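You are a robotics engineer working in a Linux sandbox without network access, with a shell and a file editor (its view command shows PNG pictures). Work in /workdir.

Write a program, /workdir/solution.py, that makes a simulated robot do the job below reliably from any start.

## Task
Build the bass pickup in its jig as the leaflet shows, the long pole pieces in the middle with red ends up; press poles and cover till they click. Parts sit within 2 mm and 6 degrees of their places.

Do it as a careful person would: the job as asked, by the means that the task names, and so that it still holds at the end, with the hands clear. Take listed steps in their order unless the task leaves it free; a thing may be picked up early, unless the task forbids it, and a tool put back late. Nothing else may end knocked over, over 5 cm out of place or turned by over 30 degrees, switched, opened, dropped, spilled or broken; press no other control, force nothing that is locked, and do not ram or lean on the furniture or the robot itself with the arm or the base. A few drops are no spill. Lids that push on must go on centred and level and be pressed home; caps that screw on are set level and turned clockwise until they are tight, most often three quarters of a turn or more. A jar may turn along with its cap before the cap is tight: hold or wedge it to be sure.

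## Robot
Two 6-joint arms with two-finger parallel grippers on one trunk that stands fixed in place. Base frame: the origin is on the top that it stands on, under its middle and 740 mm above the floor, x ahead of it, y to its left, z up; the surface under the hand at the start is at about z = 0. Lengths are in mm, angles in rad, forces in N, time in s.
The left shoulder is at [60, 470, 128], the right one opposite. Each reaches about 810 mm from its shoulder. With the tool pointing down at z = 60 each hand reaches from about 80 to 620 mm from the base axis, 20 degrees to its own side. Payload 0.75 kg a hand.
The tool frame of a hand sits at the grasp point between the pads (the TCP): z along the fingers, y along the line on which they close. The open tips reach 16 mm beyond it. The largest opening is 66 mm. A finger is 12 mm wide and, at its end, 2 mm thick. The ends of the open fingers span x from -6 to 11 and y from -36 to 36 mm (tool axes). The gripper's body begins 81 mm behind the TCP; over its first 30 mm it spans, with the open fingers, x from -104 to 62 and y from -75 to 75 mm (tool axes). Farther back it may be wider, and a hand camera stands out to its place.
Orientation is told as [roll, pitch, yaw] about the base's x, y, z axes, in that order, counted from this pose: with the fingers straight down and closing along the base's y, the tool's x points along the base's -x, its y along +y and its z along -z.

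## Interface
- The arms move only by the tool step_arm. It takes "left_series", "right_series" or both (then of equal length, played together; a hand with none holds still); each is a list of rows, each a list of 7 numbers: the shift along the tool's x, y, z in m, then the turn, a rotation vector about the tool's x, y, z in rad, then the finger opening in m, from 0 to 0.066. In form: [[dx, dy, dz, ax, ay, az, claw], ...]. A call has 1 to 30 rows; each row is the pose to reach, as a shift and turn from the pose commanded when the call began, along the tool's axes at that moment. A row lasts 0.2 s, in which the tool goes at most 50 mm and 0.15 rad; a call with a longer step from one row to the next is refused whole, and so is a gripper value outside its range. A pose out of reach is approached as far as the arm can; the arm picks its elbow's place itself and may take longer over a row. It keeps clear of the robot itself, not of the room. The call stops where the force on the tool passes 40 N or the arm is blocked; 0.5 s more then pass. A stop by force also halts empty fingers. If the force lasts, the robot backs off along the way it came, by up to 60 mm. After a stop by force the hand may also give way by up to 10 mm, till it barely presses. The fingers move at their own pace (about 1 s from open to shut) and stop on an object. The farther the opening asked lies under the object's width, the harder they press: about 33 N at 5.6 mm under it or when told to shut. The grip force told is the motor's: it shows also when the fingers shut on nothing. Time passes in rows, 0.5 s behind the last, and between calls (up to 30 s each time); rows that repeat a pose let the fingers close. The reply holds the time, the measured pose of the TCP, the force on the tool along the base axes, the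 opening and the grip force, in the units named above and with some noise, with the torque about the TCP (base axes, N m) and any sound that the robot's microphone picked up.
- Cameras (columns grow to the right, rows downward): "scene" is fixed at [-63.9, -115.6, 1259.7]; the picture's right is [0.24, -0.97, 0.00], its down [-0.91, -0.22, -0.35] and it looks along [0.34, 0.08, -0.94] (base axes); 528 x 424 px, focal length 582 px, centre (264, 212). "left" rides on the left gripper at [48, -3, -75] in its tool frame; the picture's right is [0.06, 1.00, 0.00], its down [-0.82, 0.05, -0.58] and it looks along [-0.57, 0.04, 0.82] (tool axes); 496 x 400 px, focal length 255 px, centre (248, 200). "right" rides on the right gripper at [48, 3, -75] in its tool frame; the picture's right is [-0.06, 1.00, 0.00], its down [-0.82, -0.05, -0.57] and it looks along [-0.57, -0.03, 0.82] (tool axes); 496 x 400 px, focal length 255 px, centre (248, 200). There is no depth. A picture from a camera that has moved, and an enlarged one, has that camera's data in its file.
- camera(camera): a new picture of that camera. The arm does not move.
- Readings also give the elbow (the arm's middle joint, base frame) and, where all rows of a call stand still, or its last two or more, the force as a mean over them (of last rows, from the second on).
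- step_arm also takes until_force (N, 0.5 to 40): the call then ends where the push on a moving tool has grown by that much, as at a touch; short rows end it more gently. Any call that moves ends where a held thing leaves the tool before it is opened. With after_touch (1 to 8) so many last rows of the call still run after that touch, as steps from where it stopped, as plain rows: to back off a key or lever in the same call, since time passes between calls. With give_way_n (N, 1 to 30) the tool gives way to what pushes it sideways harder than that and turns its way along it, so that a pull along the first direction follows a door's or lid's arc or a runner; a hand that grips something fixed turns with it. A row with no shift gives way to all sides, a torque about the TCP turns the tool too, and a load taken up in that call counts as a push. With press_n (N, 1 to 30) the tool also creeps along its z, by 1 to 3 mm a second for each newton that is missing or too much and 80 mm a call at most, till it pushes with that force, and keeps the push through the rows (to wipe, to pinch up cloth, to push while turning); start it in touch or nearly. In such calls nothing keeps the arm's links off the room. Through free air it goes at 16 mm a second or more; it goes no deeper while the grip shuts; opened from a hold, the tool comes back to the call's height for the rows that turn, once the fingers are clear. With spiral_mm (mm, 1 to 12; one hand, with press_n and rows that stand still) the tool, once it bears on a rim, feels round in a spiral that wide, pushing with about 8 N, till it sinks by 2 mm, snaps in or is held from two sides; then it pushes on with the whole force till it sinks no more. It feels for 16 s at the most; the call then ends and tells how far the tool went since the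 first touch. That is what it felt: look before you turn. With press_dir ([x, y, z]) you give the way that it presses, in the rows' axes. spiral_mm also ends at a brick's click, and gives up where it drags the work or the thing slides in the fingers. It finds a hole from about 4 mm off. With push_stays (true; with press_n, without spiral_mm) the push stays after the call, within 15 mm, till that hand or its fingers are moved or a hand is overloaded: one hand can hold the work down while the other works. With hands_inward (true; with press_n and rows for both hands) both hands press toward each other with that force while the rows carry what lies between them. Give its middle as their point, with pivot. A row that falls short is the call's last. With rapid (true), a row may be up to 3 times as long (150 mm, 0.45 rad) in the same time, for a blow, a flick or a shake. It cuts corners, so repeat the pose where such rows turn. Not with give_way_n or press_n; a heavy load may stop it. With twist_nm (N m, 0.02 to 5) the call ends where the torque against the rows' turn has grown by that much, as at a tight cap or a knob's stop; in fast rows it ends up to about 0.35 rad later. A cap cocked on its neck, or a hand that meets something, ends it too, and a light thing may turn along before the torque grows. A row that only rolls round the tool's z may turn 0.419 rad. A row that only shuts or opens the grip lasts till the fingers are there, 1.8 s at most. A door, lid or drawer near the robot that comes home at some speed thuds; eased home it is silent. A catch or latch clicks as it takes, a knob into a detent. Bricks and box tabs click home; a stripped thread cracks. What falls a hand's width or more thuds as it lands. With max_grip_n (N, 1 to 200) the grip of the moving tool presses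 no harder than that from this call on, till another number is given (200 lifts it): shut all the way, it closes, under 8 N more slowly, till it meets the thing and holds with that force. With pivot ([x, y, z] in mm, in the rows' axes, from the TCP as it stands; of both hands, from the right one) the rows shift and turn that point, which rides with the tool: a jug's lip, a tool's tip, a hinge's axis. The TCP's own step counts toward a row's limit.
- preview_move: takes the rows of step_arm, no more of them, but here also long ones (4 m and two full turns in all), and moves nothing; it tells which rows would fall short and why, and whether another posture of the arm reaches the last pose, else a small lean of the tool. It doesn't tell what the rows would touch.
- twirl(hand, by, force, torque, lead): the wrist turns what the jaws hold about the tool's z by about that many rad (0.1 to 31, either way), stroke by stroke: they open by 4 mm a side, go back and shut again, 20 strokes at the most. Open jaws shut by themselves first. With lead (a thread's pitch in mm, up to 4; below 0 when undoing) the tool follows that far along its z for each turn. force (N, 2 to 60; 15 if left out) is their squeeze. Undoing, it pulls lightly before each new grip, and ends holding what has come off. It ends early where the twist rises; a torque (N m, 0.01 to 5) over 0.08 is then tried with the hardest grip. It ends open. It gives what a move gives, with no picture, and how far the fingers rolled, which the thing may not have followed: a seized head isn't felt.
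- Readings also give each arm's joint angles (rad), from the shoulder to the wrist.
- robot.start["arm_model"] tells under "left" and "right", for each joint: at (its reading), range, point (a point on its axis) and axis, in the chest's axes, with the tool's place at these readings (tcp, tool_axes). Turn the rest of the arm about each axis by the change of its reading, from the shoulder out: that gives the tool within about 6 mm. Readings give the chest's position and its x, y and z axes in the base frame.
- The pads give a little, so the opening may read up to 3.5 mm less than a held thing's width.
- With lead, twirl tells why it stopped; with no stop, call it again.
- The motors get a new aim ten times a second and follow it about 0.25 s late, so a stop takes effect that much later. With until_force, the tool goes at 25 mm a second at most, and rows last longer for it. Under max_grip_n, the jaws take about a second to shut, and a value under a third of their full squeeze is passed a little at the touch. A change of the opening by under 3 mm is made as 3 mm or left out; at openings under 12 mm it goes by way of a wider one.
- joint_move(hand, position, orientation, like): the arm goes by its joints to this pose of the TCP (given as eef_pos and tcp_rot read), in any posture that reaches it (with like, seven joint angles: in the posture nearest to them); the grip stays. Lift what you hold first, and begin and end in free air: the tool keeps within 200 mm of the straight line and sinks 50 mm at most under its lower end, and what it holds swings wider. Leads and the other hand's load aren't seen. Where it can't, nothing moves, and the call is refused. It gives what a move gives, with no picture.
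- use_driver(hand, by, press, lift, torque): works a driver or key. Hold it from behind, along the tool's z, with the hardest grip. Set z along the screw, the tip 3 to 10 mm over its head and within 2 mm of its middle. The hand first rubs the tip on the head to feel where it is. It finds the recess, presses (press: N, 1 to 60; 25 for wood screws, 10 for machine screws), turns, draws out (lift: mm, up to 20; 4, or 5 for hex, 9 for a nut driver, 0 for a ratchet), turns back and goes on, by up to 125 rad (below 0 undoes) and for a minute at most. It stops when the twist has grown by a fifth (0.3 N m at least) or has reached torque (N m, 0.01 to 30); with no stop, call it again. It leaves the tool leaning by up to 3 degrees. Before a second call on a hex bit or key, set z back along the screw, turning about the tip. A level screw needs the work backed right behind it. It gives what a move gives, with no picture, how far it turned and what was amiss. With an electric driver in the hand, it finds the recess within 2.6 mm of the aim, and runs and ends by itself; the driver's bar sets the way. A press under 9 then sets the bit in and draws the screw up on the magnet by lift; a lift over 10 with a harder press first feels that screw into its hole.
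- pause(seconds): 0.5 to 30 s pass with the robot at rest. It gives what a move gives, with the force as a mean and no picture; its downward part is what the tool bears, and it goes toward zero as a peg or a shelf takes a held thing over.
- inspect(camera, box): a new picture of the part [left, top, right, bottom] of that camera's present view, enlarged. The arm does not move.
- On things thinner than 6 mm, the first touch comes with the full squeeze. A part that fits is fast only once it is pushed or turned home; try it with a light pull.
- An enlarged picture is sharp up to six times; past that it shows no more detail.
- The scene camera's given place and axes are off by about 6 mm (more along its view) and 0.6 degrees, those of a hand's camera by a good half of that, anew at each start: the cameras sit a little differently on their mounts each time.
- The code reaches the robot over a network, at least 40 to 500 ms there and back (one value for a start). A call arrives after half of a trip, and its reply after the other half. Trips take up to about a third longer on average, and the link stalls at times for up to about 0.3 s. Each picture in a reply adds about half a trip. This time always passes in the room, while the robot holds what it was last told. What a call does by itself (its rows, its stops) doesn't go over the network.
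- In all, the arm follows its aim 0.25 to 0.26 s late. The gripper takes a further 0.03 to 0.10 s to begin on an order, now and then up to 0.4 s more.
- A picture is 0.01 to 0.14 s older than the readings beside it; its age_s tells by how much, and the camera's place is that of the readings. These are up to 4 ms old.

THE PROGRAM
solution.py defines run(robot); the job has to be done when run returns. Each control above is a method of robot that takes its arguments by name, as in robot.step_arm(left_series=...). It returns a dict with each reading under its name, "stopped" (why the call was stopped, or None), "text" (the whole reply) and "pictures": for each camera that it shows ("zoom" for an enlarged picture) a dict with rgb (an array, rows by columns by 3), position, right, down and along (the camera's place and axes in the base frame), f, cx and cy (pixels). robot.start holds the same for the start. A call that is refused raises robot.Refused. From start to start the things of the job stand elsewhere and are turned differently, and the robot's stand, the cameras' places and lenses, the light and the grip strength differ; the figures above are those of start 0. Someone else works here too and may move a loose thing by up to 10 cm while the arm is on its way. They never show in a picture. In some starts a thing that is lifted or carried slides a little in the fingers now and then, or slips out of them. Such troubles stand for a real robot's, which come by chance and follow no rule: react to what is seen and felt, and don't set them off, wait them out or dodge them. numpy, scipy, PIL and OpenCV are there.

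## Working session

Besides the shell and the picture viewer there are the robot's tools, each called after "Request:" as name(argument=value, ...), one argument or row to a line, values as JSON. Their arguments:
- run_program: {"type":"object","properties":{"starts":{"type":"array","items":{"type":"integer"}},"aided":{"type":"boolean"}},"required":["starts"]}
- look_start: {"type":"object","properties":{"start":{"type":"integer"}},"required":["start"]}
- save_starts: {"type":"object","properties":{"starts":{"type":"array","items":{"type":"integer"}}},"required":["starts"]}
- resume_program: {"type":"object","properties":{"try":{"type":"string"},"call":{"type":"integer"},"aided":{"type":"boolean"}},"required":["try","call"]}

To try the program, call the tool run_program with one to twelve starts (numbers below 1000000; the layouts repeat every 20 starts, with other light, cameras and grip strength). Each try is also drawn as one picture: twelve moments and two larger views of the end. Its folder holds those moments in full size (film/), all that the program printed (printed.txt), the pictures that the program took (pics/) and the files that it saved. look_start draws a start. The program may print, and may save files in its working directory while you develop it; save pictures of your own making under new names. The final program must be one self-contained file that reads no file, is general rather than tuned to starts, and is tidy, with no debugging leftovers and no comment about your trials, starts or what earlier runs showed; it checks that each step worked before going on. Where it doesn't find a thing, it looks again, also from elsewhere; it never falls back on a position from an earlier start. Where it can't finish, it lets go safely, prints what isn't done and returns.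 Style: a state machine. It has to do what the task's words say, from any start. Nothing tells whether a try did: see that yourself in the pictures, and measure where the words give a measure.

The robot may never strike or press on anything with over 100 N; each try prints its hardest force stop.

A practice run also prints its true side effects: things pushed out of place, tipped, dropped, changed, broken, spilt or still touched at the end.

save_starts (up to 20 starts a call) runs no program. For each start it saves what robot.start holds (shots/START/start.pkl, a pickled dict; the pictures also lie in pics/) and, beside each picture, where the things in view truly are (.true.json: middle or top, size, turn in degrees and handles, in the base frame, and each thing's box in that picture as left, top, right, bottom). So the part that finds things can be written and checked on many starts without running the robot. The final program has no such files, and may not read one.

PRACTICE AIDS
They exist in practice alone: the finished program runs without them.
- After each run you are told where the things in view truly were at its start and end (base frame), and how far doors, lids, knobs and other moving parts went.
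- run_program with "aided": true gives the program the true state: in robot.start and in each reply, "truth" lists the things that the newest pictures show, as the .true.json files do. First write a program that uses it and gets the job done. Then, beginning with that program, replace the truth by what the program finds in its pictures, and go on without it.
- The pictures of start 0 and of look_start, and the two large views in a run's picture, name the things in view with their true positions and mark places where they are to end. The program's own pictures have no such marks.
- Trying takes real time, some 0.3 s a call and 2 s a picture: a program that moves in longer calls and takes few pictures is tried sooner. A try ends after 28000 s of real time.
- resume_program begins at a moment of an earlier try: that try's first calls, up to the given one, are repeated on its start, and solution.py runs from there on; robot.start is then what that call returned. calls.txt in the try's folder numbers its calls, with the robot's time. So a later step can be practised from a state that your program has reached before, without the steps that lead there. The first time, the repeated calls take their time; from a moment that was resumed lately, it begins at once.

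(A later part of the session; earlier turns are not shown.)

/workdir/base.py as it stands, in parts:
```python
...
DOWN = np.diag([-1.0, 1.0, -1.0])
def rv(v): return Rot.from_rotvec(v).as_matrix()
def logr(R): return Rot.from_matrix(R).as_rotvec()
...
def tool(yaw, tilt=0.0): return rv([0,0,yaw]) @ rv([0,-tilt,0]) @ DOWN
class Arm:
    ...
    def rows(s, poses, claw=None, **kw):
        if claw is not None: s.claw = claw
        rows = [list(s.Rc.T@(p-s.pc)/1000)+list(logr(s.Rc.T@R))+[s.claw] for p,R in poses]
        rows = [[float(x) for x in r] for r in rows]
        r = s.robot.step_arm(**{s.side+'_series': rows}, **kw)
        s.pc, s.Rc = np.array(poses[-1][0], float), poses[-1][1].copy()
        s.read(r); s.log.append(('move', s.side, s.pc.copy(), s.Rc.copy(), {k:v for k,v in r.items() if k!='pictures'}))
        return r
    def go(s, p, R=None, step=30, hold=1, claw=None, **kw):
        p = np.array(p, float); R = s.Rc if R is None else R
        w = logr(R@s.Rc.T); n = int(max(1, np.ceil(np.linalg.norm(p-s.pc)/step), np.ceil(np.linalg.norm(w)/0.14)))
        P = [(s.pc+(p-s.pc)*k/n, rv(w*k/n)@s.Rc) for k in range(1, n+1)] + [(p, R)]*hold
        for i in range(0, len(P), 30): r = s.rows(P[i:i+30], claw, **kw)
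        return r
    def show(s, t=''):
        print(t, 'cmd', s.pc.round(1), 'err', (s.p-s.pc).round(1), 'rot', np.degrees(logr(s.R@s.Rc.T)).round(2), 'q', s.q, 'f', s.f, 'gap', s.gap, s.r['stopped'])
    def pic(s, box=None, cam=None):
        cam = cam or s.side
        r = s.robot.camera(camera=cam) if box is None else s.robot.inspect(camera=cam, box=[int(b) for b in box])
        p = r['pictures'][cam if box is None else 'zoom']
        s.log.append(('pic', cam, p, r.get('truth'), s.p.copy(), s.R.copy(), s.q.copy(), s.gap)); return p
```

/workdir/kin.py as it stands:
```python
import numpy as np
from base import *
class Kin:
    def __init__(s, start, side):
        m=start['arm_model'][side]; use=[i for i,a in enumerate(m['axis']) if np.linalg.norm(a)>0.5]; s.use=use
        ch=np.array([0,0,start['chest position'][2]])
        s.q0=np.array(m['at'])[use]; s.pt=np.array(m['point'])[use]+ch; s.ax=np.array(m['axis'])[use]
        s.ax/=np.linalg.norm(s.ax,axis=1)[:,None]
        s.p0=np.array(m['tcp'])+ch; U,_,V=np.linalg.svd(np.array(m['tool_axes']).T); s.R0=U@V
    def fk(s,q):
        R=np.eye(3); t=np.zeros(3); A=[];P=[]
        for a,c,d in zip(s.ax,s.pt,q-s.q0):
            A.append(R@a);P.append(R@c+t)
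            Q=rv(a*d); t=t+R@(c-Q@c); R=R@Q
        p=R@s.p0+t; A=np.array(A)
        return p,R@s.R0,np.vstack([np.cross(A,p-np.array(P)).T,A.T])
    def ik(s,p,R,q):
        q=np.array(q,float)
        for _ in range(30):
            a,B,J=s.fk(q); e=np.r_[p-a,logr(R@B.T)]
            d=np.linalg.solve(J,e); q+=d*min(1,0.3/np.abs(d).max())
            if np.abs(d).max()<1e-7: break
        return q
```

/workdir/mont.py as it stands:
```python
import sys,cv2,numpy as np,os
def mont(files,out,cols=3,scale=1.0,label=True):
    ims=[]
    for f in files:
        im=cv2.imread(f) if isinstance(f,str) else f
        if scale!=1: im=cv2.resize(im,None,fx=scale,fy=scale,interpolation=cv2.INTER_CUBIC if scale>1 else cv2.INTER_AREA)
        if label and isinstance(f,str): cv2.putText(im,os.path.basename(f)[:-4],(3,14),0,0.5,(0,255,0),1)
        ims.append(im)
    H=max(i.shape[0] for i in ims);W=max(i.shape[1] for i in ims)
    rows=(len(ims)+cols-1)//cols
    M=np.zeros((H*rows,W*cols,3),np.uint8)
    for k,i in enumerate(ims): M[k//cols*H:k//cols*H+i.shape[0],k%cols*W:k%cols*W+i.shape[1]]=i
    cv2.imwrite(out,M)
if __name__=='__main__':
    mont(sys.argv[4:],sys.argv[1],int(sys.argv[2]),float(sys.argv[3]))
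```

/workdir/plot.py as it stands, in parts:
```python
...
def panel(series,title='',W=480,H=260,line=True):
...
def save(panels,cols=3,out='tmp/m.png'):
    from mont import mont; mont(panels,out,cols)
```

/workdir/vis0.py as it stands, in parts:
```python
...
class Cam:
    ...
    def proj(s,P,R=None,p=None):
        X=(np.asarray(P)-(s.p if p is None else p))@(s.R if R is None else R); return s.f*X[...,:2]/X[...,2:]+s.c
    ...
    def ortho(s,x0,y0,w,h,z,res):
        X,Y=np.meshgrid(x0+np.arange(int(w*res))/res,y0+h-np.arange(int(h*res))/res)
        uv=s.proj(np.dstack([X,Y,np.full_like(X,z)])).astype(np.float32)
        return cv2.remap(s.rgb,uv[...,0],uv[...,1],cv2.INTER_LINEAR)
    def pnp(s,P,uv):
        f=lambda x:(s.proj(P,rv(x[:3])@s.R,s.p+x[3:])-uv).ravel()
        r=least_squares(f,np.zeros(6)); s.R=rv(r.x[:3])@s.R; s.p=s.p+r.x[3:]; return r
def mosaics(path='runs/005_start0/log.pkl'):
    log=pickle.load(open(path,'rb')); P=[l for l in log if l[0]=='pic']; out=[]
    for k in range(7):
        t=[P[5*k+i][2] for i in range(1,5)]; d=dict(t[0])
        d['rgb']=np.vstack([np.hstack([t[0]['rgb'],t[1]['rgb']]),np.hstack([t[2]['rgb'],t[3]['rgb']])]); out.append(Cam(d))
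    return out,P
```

```bash
cd /workdir; cat >> vis0.py <<'EOF'
def seg(a,b,N,n):
    a,b=np.array(a,float),np.array(b,float); t=(np.arange(n)+0.5)/n
    return np.c_[a+(b-a)*t[:,None],np.tile((b-a)/np.linalg.norm(b-a),(n,1)),np.tile(N,(n,1))]
def circ(c,r,n):
    a=np.arange(n)*2*np.pi/n; N=np.c_[np.cos(a),np.sin(a),0*a]
    return np.c_[np.array(c)+r*N,np.c_[-N[:,1],N[:,0],0*a],N]
def rect(a,b,z,n,m=1.5,c=(0,0)):
    x,y=c
    return np.vstack([seg([x+s*a,y-b+m,z],[x+s*a,y+b-m,z],[s,0,0],n) for s in(1,-1)]+[seg([x-a+m,y+s*b,z],[x+a-m,y+s*b,z],[0,s,0],n) for s in(1,-1)])
def measure(cam,E,W,reach,ridge=False,signed=True):
    uv=cam.proj(E[:,:3]); t=cam.proj(E[:,:3]+0.1*E[:,3:6])-uv; t/=np.linalg.norm(t,axis=1)[:,None]
    n=np.c_[-t[:,1],t[:,0]]; n*=np.sign(np.sum(n*(cam.proj(E[:,:3]+0.1*E[:,6:9])-uv),1))[:,None]
    s=np.arange(-reach-4,reach+5.0)
    if not hasattr(cam,'lin'): cam.lin=cv2.GaussianBlur(cam.rgb.astype(np.float32),(0,0),1.0)
    prof=0
    for k in(-3,0,3):
        q=(uv[:,None]+s[None,:,None]*n[:,None]+k*t[:,None]).astype(np.float32)
        prof=prof+cv2.remap(cam.lin,q[...,0],q[...,1],cv2.INTER_LINEAR,borderMode=cv2.BORDER_REPLICATE)@np.array(W,np.float32)/3
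    g=(prof[:,3:-3]-(prof[:,:-6]+prof[:,6:])/2) if ridge else (prof[:,4:-2]-prof[:,2:-4])/2
    if not signed: g=np.abs(g)
    k=np.argmax(g[:,1:-1],1)+1; i=np.arange(len(k)); a,b,c=g[i,k-1],g[i,k],g[i,k+1]
    off=s[3:-3][k]+np.clip(0.5*(a-c)/np.minimum(a-2*b+c,-1e-6),-.5,.5)
    H,Wd=cam.rgb.shape[:2]
    ok=(uv[:,0]>5)&(uv[:,0]<Wd-6)&(uv[:,1]>5)&(uv[:,1]<H-6)&(b>=a)&(b>=c)
    return uv+off[:,None]*n,n,np.where(ok,b,0)
EOF
cat > an3.py <<'EOF'
from vis0 import *
np.set_printoptions(precision=2,suppress=True,linewidth=160)
C,P=mosaics(); S=1/0.85
for c in C: c.p=c.p-[345,-50,0]
C[0].pnp(np.array([[-28,-48,28],[-28,48,28],[28,48,28],[28,-48,28]],float),np.array([[39,109],[704,48],[680,449],[126,487]])*S)
C[1].pnp(np.array([[25,45,33],[-25,45,33],[12.3,-9.5,33],[-12.3,-9.5,33]],float),(np.array([[1113,611],[1428,595],[1150,222],[1335,207]])-[843,0])*S)
z=[l for l in P[35:] if l[1]=='left']; c=Cam(z[0][2]); c.p-=[345,-50,0]
c.pnp(np.array([[-12.3,28.5,33],[12.3,28.5,33],[-12.3,-28.5,33],[12.3,-28.5,33],[-12.3,9.5,33],[12.3,-9.5,33]]),np.array([[717,839],[835,892],[653,1059],[738,1084],[690,933],[763,1035]])-[496,800])
V=[C[0],C[1],c]
g0=dict(ba=25.1,bb=45.1,row=12.3,pitch=19,r=5.0,zf=29,gx=15.0,gy=15.0,gp=20,zm=12,zb=28.,ra=28.,rb=48.)
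YEL=[.5,.5,-1];LUM=[.33,.33,.33]
def model(g,cam):
    out=[(rect(g['ba'],g['bb'],33,30),YEL,False,True)]
    H=[(sx*g['row'],k*g['pitch']) for sx in(-1,1) for k in(-1.5,-.5,.5,1.5)]
    top=[];bot=[]
    for h in H:
        e=circ([*h,33],g['r'],32); b=circ([*h,g['zf']],g['r'],32); d=cam.p0[:2]-h; d/=np.linalg.norm(d); f=e[:,6:8]@d
        top.append(e[f>0.3]); bot.append(b[f<-0.5])
    out+= [(np.vstack(top),-np.array(YEL),False,True),(np.vstack(bot),-np.array(YEL),False,True)]
    out.append((rect(g['ra'],g['rb'],g['zb'],30),[-.5,-.5,1],False,True))
    L=[seg([g['gx']+k*g['gp'],-140,g['zm']],[g['gx']+k*g['gp'],140,g['zm']],[1,0,0],70) for k in range(-6,6)]+[seg([-110,g['gy']+k*g['gp'],g['zm']],[140,g['gy']+k*g['gp'],g['zm']],[0,1,0],70) for k in range(-7,7)]
    out.append((np.vstack(L),LUM,True,True)); return out
free=['ba','bb','row','r','zf','gx','gy','zm','zb','ra','rb']; g=dict(g0)
for it,reach in enumerate([14,10,6,4,3,3]):
    M=[]
    for c in V:
        c.p0=c.p.copy(); m=[]
        for E,W,rg,sg in model(g,c):
            uv,n,s=measure(c,E,W,reach,rg,sg); ok=s>(2.5 if rg else 2)
            if rg:
                i=np.clip(uv.round().astype(int),0,np.array(c.rgb.shape[1::-1])-1); px=c.lin[i[:,1],i[:,0]]; ok&=px[:,2]>1.3*px[:,0]
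            m.append((uv,n,ok))
        M.append(m)
    def res(x,split=False):
        gg=dict(g); gg.update(zip(free,x[:len(free)])); o=[]
        for k,(c,m) in enumerate(zip(V,M)):
            y=x[len(free)+6*k:][:6]
            for (E,*_),(uv,n,ok) in zip(model(gg,c),m): o.append(np.sum((c.proj(E[ok,:3],rv(y[:3])@c.R,c.p+y[3:])-uv[ok])*n[ok],1))
        return o if split else np.concatenate(o)
    r=least_squares(res,np.r_[[g[k] for k in free],np.zeros(6*len(V))],loss='cauchy',f_scale=max(0.5,reach/6),x_scale='jac')
    o=res(r.x,True); g.update(zip(free,r.x))
    for k,c in enumerate(V): y=r.x[len(free)+6*k:][:6]; c.R=rv(y[:3])@c.R; c.p=c.p+y[3:]
print({k:round(float(v),2) for k,v in g.items()}); print([(len(a),round(float(np.median(np.abs(a))),2)) for a in o if len(a)])
pickle.dump([(c.R,c.p) for c in V],open('tmp/poses.pkl','wb'))
import mont
mont.mont([c.ortho(-70,-90,140,180,z,4)[:,:,::-1].copy() for c,z in zip(V,(26,26,26))],'tmp/m.png',3)
EOF
python3 an3.py
```

```text
Traceback (most recent call last):
  File "/workdir/an3.py", line 40, in <module>
    r=least_squares(res,np.r_[[g[k] for k in free],np.zeros(6*len(V))],loss='cauchy',f_scale=max(0.5,reach/6),x_scale='jac')
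  File "/workdir/an3.py", line 38, in res
    for (E,*_),(uv,n,ok) in zip(model(gg,c),m): o.append(np.sum((c.proj(E[ok,:3],rv(y[:3])@c.R,c.p+y[3:])-uv[ok])*n[ok],1))
                                                                        ~^^^^^^^
IndexError: boolean index did not match indexed array along axis 0; size of axis is 103 but size of corresponding boolean axis is 104
```

```bash
cd /workdir; sed -i 's/d=cam.p0\[:2\]-h;/d=cam.p0[:2]-np.round(np.array(h)\/4)*4;/' an3.py; python3 an3.py 2>&1 | tail -3
```

```text
{'ba': 24.92, 'bb': 44.89, 'row': 12.5, 'pitch': 19.0, 'r': 4.97, 'zf': 28.46, 'gx': 14.01, 'gy': 14.09, 'gp': 20.0, 'zm': 12.49, 'zb': 28.6, 'ra': 27.82, 'rb': 47.6}
[(120, 0.14), (102, 0.3), (84, 0.27), (95, 0.27), (95, 0.19), (83, 0.25), (101, 0.26), (78, 0.28), (68, 0.34), (69, 0.22), (64, 0.21), (103, 0.16), (84, 0.12), (55, 0.16), (179, 0.07)]
```

View /workdir/tmp/m.png

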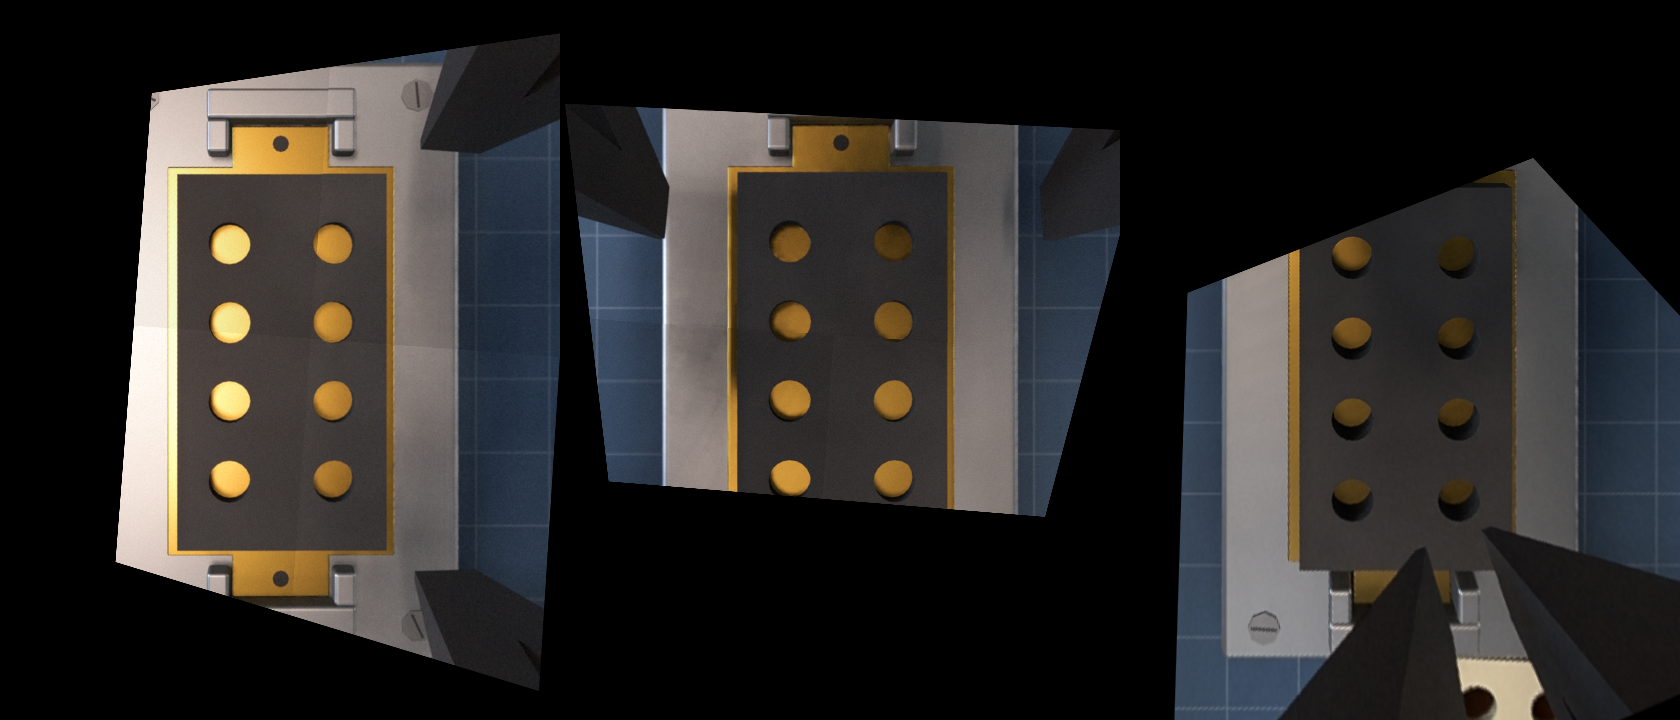

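```bash
cd /workdir
cat > an4.py <<'EOF'
from vis0 import *
from plot import *
np.set_printoptions(precision=2,suppress=True,linewidth=160)
C,P=mosaics()
YEL=np.array([.5,.5,-1]);LUM=[.33,.33,.33]
def model(cam):
    H=[(sx*12.5,k*19) for sx in(-1,1) for k in(-1.5,-.5,.5,1.5)]; top=[];bot=[]
    for h in H:
        e=circ([*h,32.5],4.97,32); b=circ([*h,28],4.97,32); d=cam.p[:2]-h; d/=np.linalg.norm(d); f=e[:,6:8]@d
        top.append(e[f>0.3]); bot.append(b[f<-0.5])
    L=[seg([14+k*20,-140,12],[14+k*20,140,12],[1,0,0],70) for k in range(-6,6)]+[seg([-110,14+k*20,12],[140,14+k*20,12],[0,1,0],70) for k in range(-7,7)]
    return [(rect(24.92,44.9,32.5,30),YEL,False),(np.vstack(top+bot),-YEL,False),(np.vstack(L),LUM,True)]
def fit(c,reaches=(8,5,3,2)):
    for reach in reaches:
        A=[]
        for E,W,rg in model(c):
            uv,n,s=measure(c,E,W,reach,rg); ok=s>2.2
            if rg:
                i=np.clip(uv.round().astype(int),0,np.array(c.rgb.shape[1::-1])-1); px=c.lin[i[:,1],i[:,0]]; ok&=px[:,2]>1.3*px[:,0]
            A.append(np.c_[E[ok,:3],uv[ok],n[ok]])
        A=np.vstack(A)
        r=least_squares(lambda y:np.sum((c.proj(A[:,:3],rv(y[:3])@c.R,c.p+y[3:])-A[:,3:5])*A[:,5:],1),np.zeros(6),loss='cauchy',f_scale=max(.4,reach/6),x_scale='jac')
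        c.R=rv(r.x[:3])@c.R; c.p=c.p+r.x[3:]
    return len(A),np.median(np.abs(r.fun))
if __name__=='__main__':
    R0,p0=pickle.load(open('tmp/poses.pkl','rb'))[2]; p0=p0-[0,0,.5]
    Z=[l for l in P[35:] if l[1]=='left']; c=Cam(Z[0][2]); off=c.R.T@(Z[0][4]-c.p)
    dR=R0@c.R.T; dp=p0+R0@off-Z[0][4]; O=[]
    for l in Z:
        c=Cam(l[2]); Rr=c.R.copy(); tcp=c.p+c.R@off; c.R=dR@c.R; c.p=tcp+dp-c.R@off; q=fit(c)
        dR=c.R@Rr.T; dp=c.p+c.R@off-tcp; O.append(np.r_[dp+[345,-50,0],np.degrees(logr(dR)),tcp,l[6],q])
    O=np.array(O); print(O[:,-2:].mean(0),O[:,:6].mean(0))
    save([panel([O[:,i]],t) for i,t in enumerate('dx dy dz rx ry rz'.split())]+[panel([O[:,9+j]-O[0,9+j] for j in js],f'q{js}') for js in((0,1),(3,4),(5,6))])
EOF
python3 an4.py
```

```text
[339.1    0.11] [ 5.44  4.64  0.67 -0.99  0.18 -2.57]
```

View /workdir/tmp/m.png

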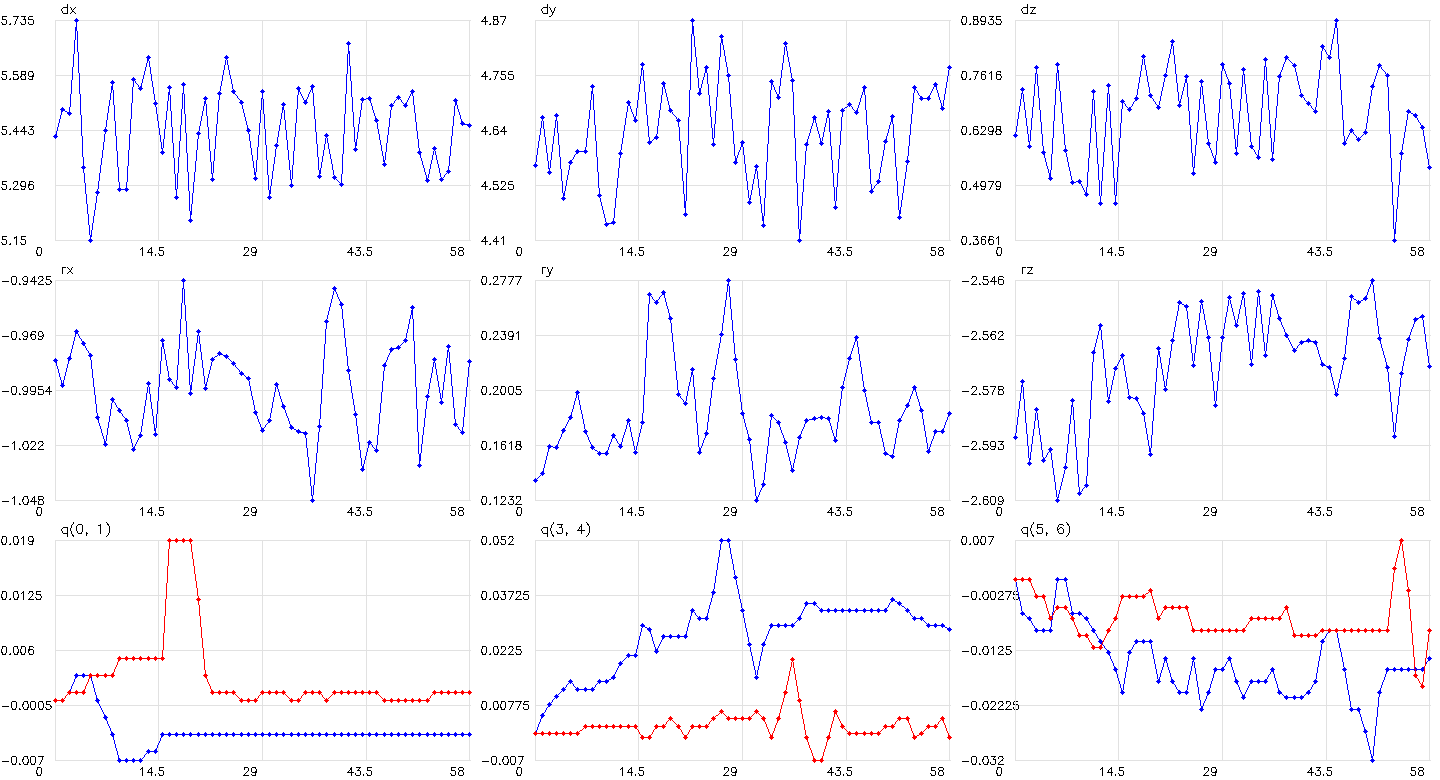

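```bash
cd /workdir; cat > an2.py <<'EOF'
from kin import *
np.set_printoptions(precision=4,suppress=True,linewidth=160)
st=pickle.load(open('shots/0/start.pkl','rb')); K=Kin(st,'left')
o=pickle.load(open('runs/006_start0/log.pkl','rb'))
for a in o[58:98]:
    e=Rot.from_matrix(a[2]@DOWN).as_euler('xyz'); c=K.ik(a[1],a[2],a[5][K.use])
    print(a[0],e,Rot.from_matrix(a[4]@DOWN).as_euler('xyz'),(a[5][K.use]-c)[[3,4,5]].round(3),(a[3]-a[1]).round(1))
EOF
python3 an2.py
```

```text
y [ 0.     -0.384  -1.0647] [ 0.002 -0.363 -1.065] [-0.001  0.016 -0.   ] [-0.   2.8 -5.5]
y [ 0.     -0.384  -1.0647] [ 0.002 -0.363 -1.065] [-0.001  0.016 -0.001] [ 0.   2.8 -5.6]
roll [ 0.0009 -0.384  -1.0671] [ 0.002 -0.363 -1.065] [-0.001  0.016  0.002] [ 0.   2.8 -5.6]
roll [ 0.0019 -0.384  -1.0696] [ 0.003 -0.363 -1.071] [-0.001  0.016 -0.003] [-0.1  2.8 -5.6]
roll [ 0.0028 -0.384  -1.0721] [ 0.003 -0.363 -1.071] [-0.001  0.016 -0.001] [-0.1  2.8 -5.7]
roll [ 0.0037 -0.384  -1.0746] [ 0.003 -0.363 -1.071] [-0.001  0.016  0.002] [-0.2  2.7 -5.7]
roll [ 0.0046 -0.3839 -1.0771] [ 0.003 -0.363 -1.071] [-0.001  0.016  0.004] [-0.3  2.6 -5.7]
roll [ 0.0056 -0.3839 -1.0795] [ 0.007 -0.363 -1.079] [-0.001  0.016  0.001] [-0.3  2.6 -5.6]
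roll [ 0.0065 -0.3839 -1.082 ] [ 0.007 -0.363 -1.079] [-0.001  0.016  0.004] [-0.3  2.5 -5.6]
roll [ 0.0074 -0.3839 -1.0845] [ 0.007 -0.363 -1.079] [-0.001  0.016  0.006] [-0.3  2.4 -5.5]
roll [ 0.0084 -0.3839 -1.087 ] [ 0.009 -0.363 -1.084] [-0.001  0.016  0.003] [-0.3  2.4 -5.5]
roll [ 0.0093 -0.3839 -1.0895] [ 0.009 -0.363 -1.084] [-0.001  0.016  0.005] [-0.2  2.1 -5.4]
roll [ 0.0102 -0.3838 -1.0919] [ 0.01  -0.363 -1.089] [-0.001  0.016  0.003] [-0.3  2.  -5.4]
roll [ 0.0111 -0.3838 -1.0944] [ 0.01  -0.363 -1.089] [-0.001  0.016  0.005] [-0.3  2.  -5.4]
roll [ 0.0121 -0.3838 -1.0969] [ 0.012 -0.363 -1.094] [-0.001  0.016  0.003] [-0.4  2.1 -5.5]
roll [ 0.013  -0.3838 -1.0994] [ 0.012 -0.363 -1.094] [-0.001  0.016  0.004] [-0.5  2.1 -5.7]
roll [ 0.0121 -0.3838 -1.0969] [ 0.012 -0.363 -1.096] [-0.001  0.016  0.001] [-0.6  2.1 -5.8]
roll [ 0.0111 -0.3838 -1.0944] [ 0.012 -0.363 -1.096] [-0.001  0.016 -0.002] [-0.6  2.2 -5.9]
roll [ 0.0102 -0.3838 -1.0919] [ 0.012 -0.363 -1.096] [-0.001  0.016 -0.004] [-0.6  2.1 -5.8]
roll [ 0.0093 -0.3839 -1.0895] [ 0.014 -0.363 -1.088] [-0.007  0.016  0.005] [ 0.1  2.4 -5.8]
roll [ 0.0084 -0.3839 -1.087 ] [ 0.014 -0.363 -1.088] [-0.007  0.016  0.003] [ 0.1  2.3 -5.6]
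roll [ 0.0074 -0.3839 -1.0845] [ 0.014 -0.363 -1.088] [-0.008  0.016  0.001] [ 0.   2.2 -5.5]
roll [ 0.0065 -0.3839 -1.082 ] [ 0.009 -0.363 -1.086] [-0.003  0.018 -0.001] [-1.1  1.5 -5.5]
roll [ 0.0056 -0.3839 -1.0795] [ 0.009 -0.363 -1.086] [-0.003  0.018 -0.004] [-1.   1.4 -5.3]
roll [ 0.0046 -0.3839 -1.0771] [ 0.009 -0.363 -1.086] [-0.003  0.018 -0.006] [-1.   1.4 -5.2]
roll [ 0.0037 -0.384  -1.0746] [ 0.01  -0.363 -1.077] [-0.008  0.018  0.002] [-0.3  2.  -5.4]
roll [ 0.0028 -0.384  -1.0721] [ 0.01  -0.363 -1.077] [-0.008  0.018 -0.001] [-0.4  2.1 -5.5]
roll [ 0.0019 -0.384  -1.0696] [ 0.007 -0.36  -1.075] [-0.003  0.021 -0.003] [-1.   2.1 -5.6]
roll [ 0.0009 -0.384  -1.0671] [ 0.007 -0.36  -1.075] [-0.003  0.021 -0.005] [-1.   2.  -5.5]
roll [ 0.     -0.384  -1.0647] [ 0.005 -0.366 -1.066] [-0.007  0.012  0.003] [-0.1  1.2 -5.5]
flip [ 0.0202 -0.3835 -1.1186] [ 0.021 -0.358 -1.115] [-0.003  0.018  0.004] [-1.6  2.6 -7. ]
flip [ 0.     -0.384  -1.0647] [ 0.005 -0.36  -1.072] [-0.005  0.018 -0.004] [-1.3  2.4 -6.7]
flip [ 0.0202 -0.3835 -1.1186] [ 0.023 -0.358 -1.117] [-0.005  0.019  0.004] [-1.3  2.7 -6.7]
flip [ 0.     -0.384  -1.0647] [ 0.005 -0.359 -1.068] [-0.005  0.019 -0.001] [-1.3  2.6 -6.6]
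flip [ 0.0202 -0.3835 -1.1186] [ 0.023 -0.358 -1.114] [-0.007  0.019  0.007] [-1.1  2.7 -6.5]
flip [ 0.     -0.384  -1.0647] [ 0.007 -0.359 -1.077] [-0.005  0.019 -0.008] [-1.4  2.5 -6.5]
flip [ 0.0202 -0.3835 -1.1186] [ 0.021 -0.361 -1.114] [-0.005  0.016  0.007] [-1.   1.9 -6.3]
flip [ 0.     -0.384  -1.0647] [ 0.005 -0.361 -1.07 ] [-0.005  0.016 -0.003] [-1.2  1.8 -6.2]
flip [ 0.0202 -0.3835 -1.1186] [ 0.017 -0.361 -1.117] [0.002 0.016 0.   ] [-1.6  1.2 -6.1]
flip [ 0.     -0.384  -1.0647] [ 0.003 -0.365 -1.075] [ 0.     0.014 -0.009] [-1.1  1.  -5.9]
```

```bash
cd /workdir
cat > exp.py <<'EOF'
def run(robot):
    log=[]; L=Arm(robot,'left',log); R=Arm(robot,'right',log); K=Kin(robot.start,'left')
    d=np.radians
    def fingers(A):
        for g in (0.066,0.04,0.02,0.0):
            A.go(A.pc,claw=g,hold=5); log.append(('finger',)); A.pic(box=[124,100,372,300])
            if g<0.03: log.append(('finger',)); A.pic(box=[182,125,306,225])
        A.go(A.pc,claw=0.066,hold=5)
    def wander(A,lst):
        for p,y,t in lst:
            A.go([p[0],p[1],max(p[2],130)],tool(d(y),d(t))); A.go(p,hold=2); log.append(('wander',)); A.pic()
    L.go([300,300,230])
    R.go([330,-230,130],tool(d(0),d(-10))); R.go([330,-230,80]); fingers(R)
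    wander(R,[([345,-60,180],60,0),([345,-50,100],0,0),([345,-50,100],60,0),([345,-50,100],90,0),([345,-50,100],150,0),([345,-50,100],90,20),([300,-150,100],0,0),([300,-150,100],90,0),([420,-150,100],40,0),([420,-250,100],100,0),([260,-250,100],40,0),([440,0,100],60,15)])
    R.go([300,-300,230],tool(0))
    L.go([275,100,130],tool(d(-80),d(0))); L.go([275,100,80]); fingers(L)
    wander(L,[([345,60,180],-80,0),([345,-50,100],-80,22),([345,-50,100],-60,30),([345,20,100],-80,22),([380,123,100],-80,22),([380,123,100],-80,0),([425,165,100],-30,0),([425,81,100],-120,10),([270,50,100],-80,22)])
    # press test on the mat
    L.go([270,-60,100],tool(d(-80),d(22)),claw=0.0); L.go([270,-60,60],hold=5)
    log.append(('press',))
    for k in range(30):
        L.go(L.pc+[0,0,-2],hold=1)
        if L.p[2]-L.pc[2]>14: break
    L.show('touch')
    c0=K.ik(L.pc,L.Rc,L.q[K.use]); _,_,J=K.fk(L.q[K.use]); Kp=np.array([43,265,227,10,37,10])*1000.
    for F in list(range(2,26,2))+list(range(20,-1,-4)):
        c=c0+J[:3].T@[0,0,-F]/Kp; p,Rr,_=K.fk(c); r=L.rows([(p,Rr)]*3)
        print(F,L.p,L.q,r['left_mean force'],r['left_wrist_torque'],r['stopped'])
        if r['stopped']: break
        if F in(2,12,24): log.append(('load',F)); L.pic()
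    pickle.dump(log,open('log.pkl','wb'))
EOF
(cat base.py; grep -v '^from base' kin.py; cat exp.py) > solution.py
```

```text
(no output)
```

Request:
run_program(
  starts=[0,1],
  aided=true,
)

```text
start 0: the program ran to its end; ended at 167 s after 130 calls; force stops 1, the hardest at 40 N; side effects: none; picture: runs/007_start0/film.png
truly, at the start (base frame, mm): pickup coil middle [393.0, -140.0, 18.0], turned -3.0 degrees; pickup coil middle [486.0, -223.0, 18.0], turned -98.0 degrees; short pole piece middle [380.0, 165.0, 23.0], turned -90.0 degrees; long pole piece middle [425.0, 165.0, 25.0], turned -90.0 degrees; long pole piece middle [335.0, 165.0, 25.0], turned -90.0 degrees; short pole piece middle [380.0, 81.0, 23.0], turned -90.0 degrees; short pole piece middle [425.0, 81.0, 23.0], turned -90.0 degrees; long pole piece middle [380.0, 123.0, 25.0], turned -90.0 degrees; long pole piece middle [425.0, 123.0, 25.0], turned -90.0 degrees; short pole piece middle [335.0, 123.0, 23.0], turned -90.0 degrees; pickup cover middle [211.0, -132.0, 18.0], turned -89.0 degrees; pickup baseplate middle [345.0, -50.0, 29.0], turned -90.0 degrees; pickup project board middle [365.0, -50.0, 16.0], turned -90.0 degrees; pickup leaflet middle [636.0, -56.0, 133.0], turned -88.0 degrees; tour t-shirt middle [364.0, 436.0, 35.0], its own corners (two of the hem, then the upper outer ends) [[388.0, 376.0, 1.0], [341.0, 427.0, 1.0], [375.0, 542.0, 1.0], [403.0, 460.0, 1.0]], the middle of its top edge [386.0, 452.0, 77.0], 17% lying open
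truly, at the end (base frame, mm): pickup coil middle [393.0, -140.0, 18.0], turned -3.0 degrees; pickup coil middle [486.0, -223.0, 18.0], turned -98.0 degrees; pickup cover middle [210.0, -131.0, 18.0], turned -89.0 degrees; pickup baseplate middle [345.0, -50.0, 29.0], turned -90.0 degrees; pickup project board middle [365.0, -50.0, 16.0], turned -90.0 degrees; orange patch plug middle [292.0, -489.0, 7.0], turned 172.0 degrees; orange patch plug middle [328.0, -489.0, 7.0], turned 11.0 degrees; red patch plug middle [253.0, -489.0, 7.0], turned 8.0 degrees; red patch plug middle [217.0, -489.0, 7.0], turned 155.0 degrees; pickup leaflet middle [636.0, -56.0, 133.0], turned -88.0 degrees; orange patch lead middle [310.0, -600.0, 3.0]; red patch lead middle [235.0, -600.0, 3.0]
touch cmd [270. -60.  14.] err [ 1.5 -3.  14.7] rot [-0.71 -0.61  0.1 ] q [ 1.164  0.627  0.     1.368  0.119  0.761 -0.302] f [ 1.1 -0.6 14.6] gap 0.0 None
2 [271.6 -63.2  28.6] [ 1.164  0.625  0.     1.37   0.119  0.757 -0.302] [1.96, -4.12, 17.09] [0.38, 0.21, -0.06] None
4 [271.6 -63.2  28.7] [ 1.164  0.625  0.     1.372  0.119  0.756 -0.305] [-1.99, 3.85, 13.75] [-0.27, -0.08, 0.1] None
6 [271.6 -63.2  28.7] [ 1.166  0.625  0.     1.372  0.117  0.756 -0.304] [2.62, -6.42, 17.16] [0.27, 0.22, -0.03] None
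8 [271.5 -63.2  28.7] [ 1.166  0.625  0.     1.374  0.115  0.754 -0.304] [4.1, -9.85, 19.56] [0.24, 0.27, 0.07] None
10 [271.5 -63.1  28.7] [ 1.166  0.625  0.     1.374  0.119  0.754 -0.312] [1.66, -5.97, 17.09] [-0.39, -0.2, 0.02] None
12 [271.4 -63.   28.7] [ 1.168  0.623  0.     1.374  0.112  0.754 -0.305] [6.24, -16.38, 20.8] [0.11, 0.26, 0.0] None
14 [271.3 -62.7  28.7] [ 1.166  0.623  0.     1.374  0.113  0.756 -0.311] [2.1, -7.82, 20.86] [-0.59, -0.1, 0.06] None
16 [271.1 -62.1  28.8] [ 1.166  0.623  0.     1.372  0.112  0.761 -0.316] [1.34, -6.17, 22.54] [-0.56, -0.15, 0.11] None
18 [271.1 -61.9  28.8] [ 1.166  0.623  0.     1.372  0.112  0.763 -0.312] [2.12, -8.67, 24.55] [-0.61, -0.09, 0.1] None
20 [271.  -61.8  28.8] [ 1.166  0.623  0.     1.372  0.112  0.763 -0.316] [4.69, -16.21, 27.34] [-0.47, -0.08, 0.09] None
22 [271.  -61.6  28.8] [ 1.168  0.623  0.     1.374  0.108  0.763 -0.309] [6.7, -17.85, 29.08] [-0.43, 0.06, 0.16] None
24 [271.8 -61.1  29.1] [ 1.164  0.623  0.     1.374  0.112  0.763 -0.312] [8.56, -21.52, 31.39] [-0.13, -0.16, 0.04] stopped in row 3 (left hand): the force on the tool passed its limit at 40 N (the readings are from after the stop); the commanded pose is now the measured one

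start 1: the program ran to its end; ended at 152 s after 129 calls; force stops 1, the hardest at 40 N; side effects: none; picture: runs/007_start1/film.png
truly, at the start (base frame, mm): pickup coil middle [455.0, 8.0, 18.0], turned -61.0 degrees; pickup coil middle [449.0, -99.0, 18.0], turned -15.0 degrees; short pole piece middle [380.0, 165.0, 23.0], turned -90.0 degrees; long pole piece middle [425.0, 165.0, 25.0], turned -90.0 degrees; long pole piece middle [335.0, 165.0, 25.0], turned -90.0 degrees; short pole piece middle [380.0, 81.0, 23.0], turned -90.0 degrees; long pole piece middle [380.0, 123.0, 25.0], turned -90.0 degrees; long pole piece middle [425.0, 123.0, 25.0], turned -90.0 degrees; short pole piece middle [335.0, 123.0, 23.0], turned -90.0 degrees; pickup cover middle [226.0, -181.0, 22.0], turned -127.0 degrees; pickup baseplate middle [345.0, -50.0, 29.0], turned -90.0 degrees; pickup project board middle [365.0, -50.0, 16.0], turned -90.0 degrees; tour t-shirt middle [364.0, 436.0, 35.0], its own corners (two of the hem, then the upper outer ends) [[388.0, 376.0, 1.0], [341.0, 427.0, 1.0], [375.0, 542.0, 1.0], [403.0, 460.0, 1.0]], the middle of its top edge [386.0, 452.0, 77.0], 17% lying open; pickup leaflet middle [627.0, -70.0, 133.0], turned -90.0 degrees
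truly, at the end (base frame, mm): pickup coil middle [455.0, 8.0, 18.0], turned -61.0 degrees; long pole piece middle [425.0, 165.0, 25.0], turned -90.0 degrees; long pole piece middle [425.0, 123.0, 25.0], turned -90.0 degrees; pickup cover middle [226.0, -181.0, 22.0], turned -127.0 degrees; pickup baseplate middle [345.0, -50.0, 29.0], turned -90.0 degrees; pickup project board middle [365.0, -50.0, 16.0], turned -90.0 degrees; orange patch plug middle [292.0, -489.0, 7.0], turned 172.0 degrees; orange patch plug middle [328.0, -489.0, 7.0], turned 11.0 degrees; red patch plug middle [253.0, -489.0, 7.0], turned 8.0 degrees; red patch plug middle [217.0, -489.0, 7.0], turned 155.0 degrees; pickup leaflet middle [627.0, -70.0, 133.0], turned -90.0 degrees; orange patch lead middle [310.0, -600.0, 3.0]; red patch lead middle [235.0, -600.0, 3.0]
touch cmd [270. -60.  14.] err [ 1.9 -3.5 14.7] rot [-0.84 -0.52  0.17] q [ 1.164  0.628  0.     1.367  0.12   0.761 -0.304] f [ 0.5 -0.7 14.2] gap 0.0 None
2 [271.9 -63.6  28.6] [ 1.162  0.628  0.     1.367  0.124  0.759 -0.309] [-0.86, 2.53, 13.52] [0.0, 0.12, -0.02] None
4 [271.8 -63.7  28.7] [ 1.164  0.627  0.     1.368  0.119  0.757 -0.304] [-0.37, 1.05, 14.46] [-0.35, -0.04, 0.08] None
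6 [271.8 -63.7  28.7] [ 1.164  0.627  0.     1.368  0.12   0.757 -0.309] [1.43, -3.04, 17.05] [0.16, 0.06, 0.03] None
8 [271.8 -63.6  28.7] [ 1.164  0.627  0.     1.368  0.12   0.757 -0.309] [3.64, -7.71, 18.14] [0.16, 0.21, 0.01] None
10 [271.8 -63.6  28.7] [ 1.164  0.627  0.     1.368  0.12   0.757 -0.311] [3.32, -9.31, 18.75] [0.06, 0.13, 0.02] None
12 [271.7 -63.6  28.7] [ 1.164  0.627  0.     1.368  0.12   0.757 -0.312] [2.12, -7.18, 19.39] [-0.31, 0.02, 0.14] None
14 [271.7 -63.4  28.7] [ 1.164  0.627  0.     1.368  0.119  0.759 -0.312] [2.43, -6.29, 20.24] [-0.6, 0.01, 0.14] None
16 [271.5 -63.1  28.7] [ 1.166  0.627  0.     1.368  0.115  0.761 -0.312] [2.9, -9.61, 22.49] [-0.61, -0.02, 0.12] None
18 [271.4 -63.   28.7] [ 1.166  0.627  0.     1.368  0.115  0.763 -0.316] [4.23, -14.37, 24.89] [-0.52, -0.09, 0.08] None
20 [271.6 -62.7  28.7] [ 1.168  0.627  0.     1.368  0.106  0.763 -0.309] [4.84, -14.08, 26.92] [-0.62, -0.12, 0.13] None
22 [269.9 -63.6  29. ] [ 1.169  0.625  0.     1.37   0.108  0.761 -0.309] [9.89, -25.61, 31.36] [0.23, 0.19, -0.01] stopped in row 3 (left hand): the force on the tool passed its limit at 40 N (the readings are from after the stop); the commanded pose is now the measured one
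```

```bash
cd /workdir; ls runs
```

```text
002_start1
003_start0
004_start0
005_start0
006_start0
007_start0
007_start1
```

```bash
cd /workdir; cat > an5.py <<'EOF'
from vis0 import *
import mont
ims=[]
for s in (0,1):
    log=pickle.load(open(f'runs/007_start{s}/log.pkl','rb'))
    F=[b for a,b in zip(log,log[1:]) if a[0]=='finger']
    print([(f[1],f[7]) for f in F])
    ims+=[F[i][2]['rgb'][:,:,::-1].copy() for i in ((0,3,5) if s==0 else (6,9,11))]
mont.mont(ims,'tmp/m.png',3)
EOF
python3 an5.py
```

```text
[('right', 66.1), ('right', 39.9), ('right', 19.9), ('right', 19.9), ('right', 0.0), ('right', 0.0), ('left', 66.1), ('left', 39.9), ('left', 19.9), ('left', 19.9), ('left', 0.0), ('left', 0.0)]
[('right', 66.0), ('right', 40.0), ('right', 20.0), ('right', 20.0), ('right', 0.0), ('right', 0.0), ('left', 66.0), ('left', 40.0), ('left', 20.0), ('left', 20.0), ('left', 0.0), ('left', 0.0)]
```

View /workdir/tmp/m.png

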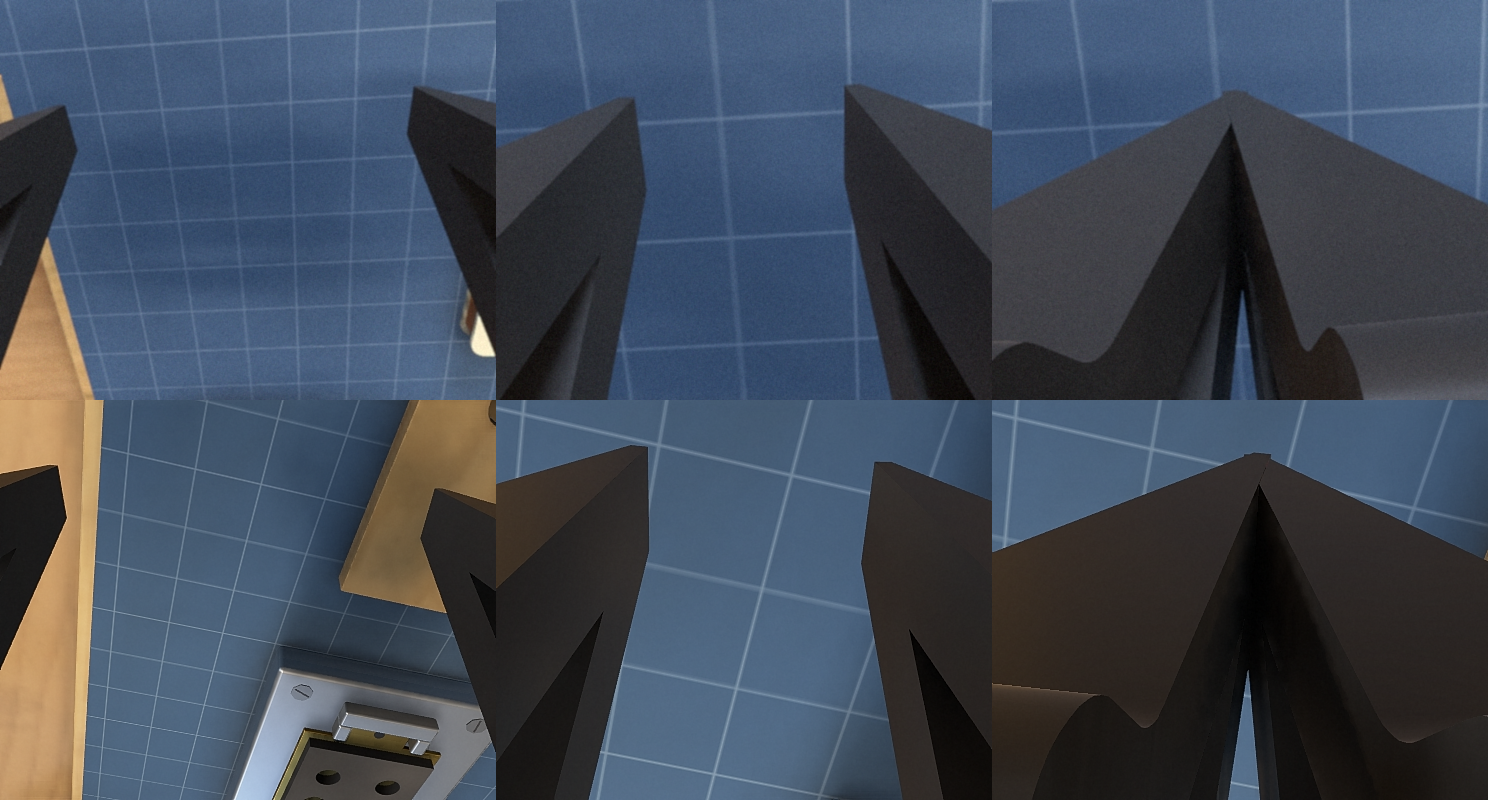

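```bash
cd /workdir; cat > an5.py <<'EOF'
from vis0 import *
from base import rpy
import mont
np.set_printoptions(precision=2,suppress=True,linewidth=160)
V=[]
for s in (0,1):
    log=pickle.load(open(f'runs/007_start{s}/log.pkl','rb'))
    F=[b for a,b in zip(log,log[1:]) if a[0]=='finger']
    for f in F:
        if f[7]<10: continue
        c=Cam(f[2]); c.side=f[1]; c.gap=f[7]; c.k=2*s+(f[1]=='left')
        c.p=f[5].T@(c.p-f[4]); c.R=f[5].T@c.R; V.append(c)
for k in range(4):
    S=[c for c in V if c.k==k]; p=np.mean([c.p for c in S],0); U,_,W=np.linalg.svd(np.mean([c.R for c in S],0))
    print(k,p,(U@W).T.round(4).tolist())
    for c in S: c.p=p.copy(); c.R=U@W
def model(g,gap):
    A,B,C,D,E=[np.array(g[3*i:3*i+3]) for i in range(5)]; o=[]
    for s in(1,-1):
        m=np.array([1,s,1]); sh=np.array([0,s*gap/2,0]); f=lambda X:X*m+sh
        o+=[seg(f(E),f(A+(E-A)*.08),[0,0,1],20),seg(f(B+(C-B)*.08),f(C+(B-C)*.08),[0,-s,0],12),seg(f(C+(D-C)*.08),f(D),[0,-s,0],20),seg(f(A+(B-A)*.3),f(A+(B-A)*.7),[0,0,1],2)]
    return np.vstack(o)
g=np.array([6,0.7,16, 6,-0.8,16, -6,-0.8,16, -7,1.5,-4, 9,9,3.])
# rough start from clicked corners
clicks={0:(0,[[65,105],[76,150],[414,87],[407,133]]),2:None}
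def corners(c):
    im=c.rgb.astype(float); return im
init={0:(0,[[65,105],[76,150],[414,87],[407,133]]),3:(0,[[58,65],[66,118],[435,88],[421,139]])}
off=np.zeros((4,3))
def cost(c,E,d):
    uv=c.proj(E[:,:3],None,c.p+d); n=c.proj(E[:,:3]+.6*E[:,6:],None,c.p+d)-uv
    L=np.log(cv2.GaussianBlur(c.rgb[...,2].astype(np.float32),(0,0),2)+10) if not hasattr(c,'L') else c.L; c.L=L
    sm=lambda q:cv2.remap(L,q[None,:,0].astype(np.float32),q[None,:,1].astype(np.float32),1,borderMode=cv2.BORDER_REPLICATE)
    return np.minimum(sm(uv+n)-sm(uv-n),.5).mean()
for k in range(4):
    S=[c for c in V if c.k==k and c.f<600]; best=(-9,0)
    Es=[model(g,c.gap) for c in S]
    for a in np.arange(-10,10.1,.7):
        for b in np.arange(-10,10.1,.7):
            for z in np.arange(-10,10.1,2):
                d=S[0].R@[a,b,z]; v=sum(cost(c,E,d) for c,E in zip(S,Es))
                if v>best[0]: best=(v,d)
    off[k]=best[1]
print(off); g0=g.copy(); x=np.r_[g,off.ravel(),np.zeros(12)]
for reach in (8,6,4,3,2,2):
    M=[]
    for c in V:
        p0,R0=c.p,c.R; c.p=c.p+x[15:27].reshape(4,3)[c.k]; c.R=rv(x[27:].reshape(4,3)[c.k])@c.R
        M.append(measure(c,model(x,c.gap),[.2,.3,.5],int(reach*c.f/510))); c.p,c.R=p0,R0
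    def res(x):
        o=[np.sum((c.proj(model(x,c.gap)[s>2,:3],rv(x[27:].reshape(4,3)[c.k])@c.R,c.p+x[15:27].reshape(4,3)[c.k])-uv[s>2])*n[s>2],1) for c,(uv,n,s) in zip(V,M)]
        return np.r_[np.concatenate(o),(x[:15]-g0)*np.array([.1,.1,.1,.3,.01,.3,.3,.01,.3,.01,.01,1,.01,.01,1]),(x[3]+x[6])*3,(x[5]+x[8]-32)*3,x[27:]/0.006*.5]
    r=least_squares(res,x,loss='soft_l1',f_scale=.5,x_scale='jac'); x=r.x
print(x[:15].reshape(5,3),x[15:27].reshape(4,3),np.degrees(x[27:]).reshape(4,3),np.median(np.abs(r.fun)),sep='\n')
pickle.dump(x,open('tmp/finger.pkl','wb'))
EOF
python3 an5.py
```

```text
0 [ 47.57   2.59 -74.78] [[-0.0589, 0.9983, 0.0003], [-0.8171, -0.048, -0.5746], [-0.5736, -0.0341, 0.8185]]
1 [ 47.58  -3.19 -74.53] [[0.0606, 0.9982, -0.0003], [-0.8167, 0.0494, -0.575], [-0.5739, 0.0351, 0.8182]]
2 [ 47.91   2.52 -74.57] [[-0.0602, 0.9982, -0.0], [-0.818, -0.0493, -0.5731], [-0.5721, -0.0345, 0.8195]]
3 [ 47.85  -3.36 -74.38] [[0.0588, 0.9983, 0.0015], [-0.8178, 0.049, -0.5734], [-0.5725, 0.0324, 0.8193]]
[[-2.81  1.74  2.99]
 [-1.32  4.09  3.79]
 [-4.93 -1.2   1.39]
 [-8.35  1.68  6.3 ]]
[[  4.75   1.59  16.67]
 [  4.95  -0.03  16.05]
 [ -4.95  -0.1   15.95]
 [-12.29   1.94  -4.  ]
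 [  7.4    7.69   3.  ]]
[[-4.87  1.77  0.38]
 [-1.78  4.28  0.6 ]
 [-4.82 -0.35 -2.44]
 [-9.21  0.87  5.15]]
[[ 0.04  0.78 -0.11]
 [-0.17 -0.    0.12]
 [ 0.27 -0.19  0.14]
 [-0.19 -0.16 -0.28]]
0.17741010834742202
```

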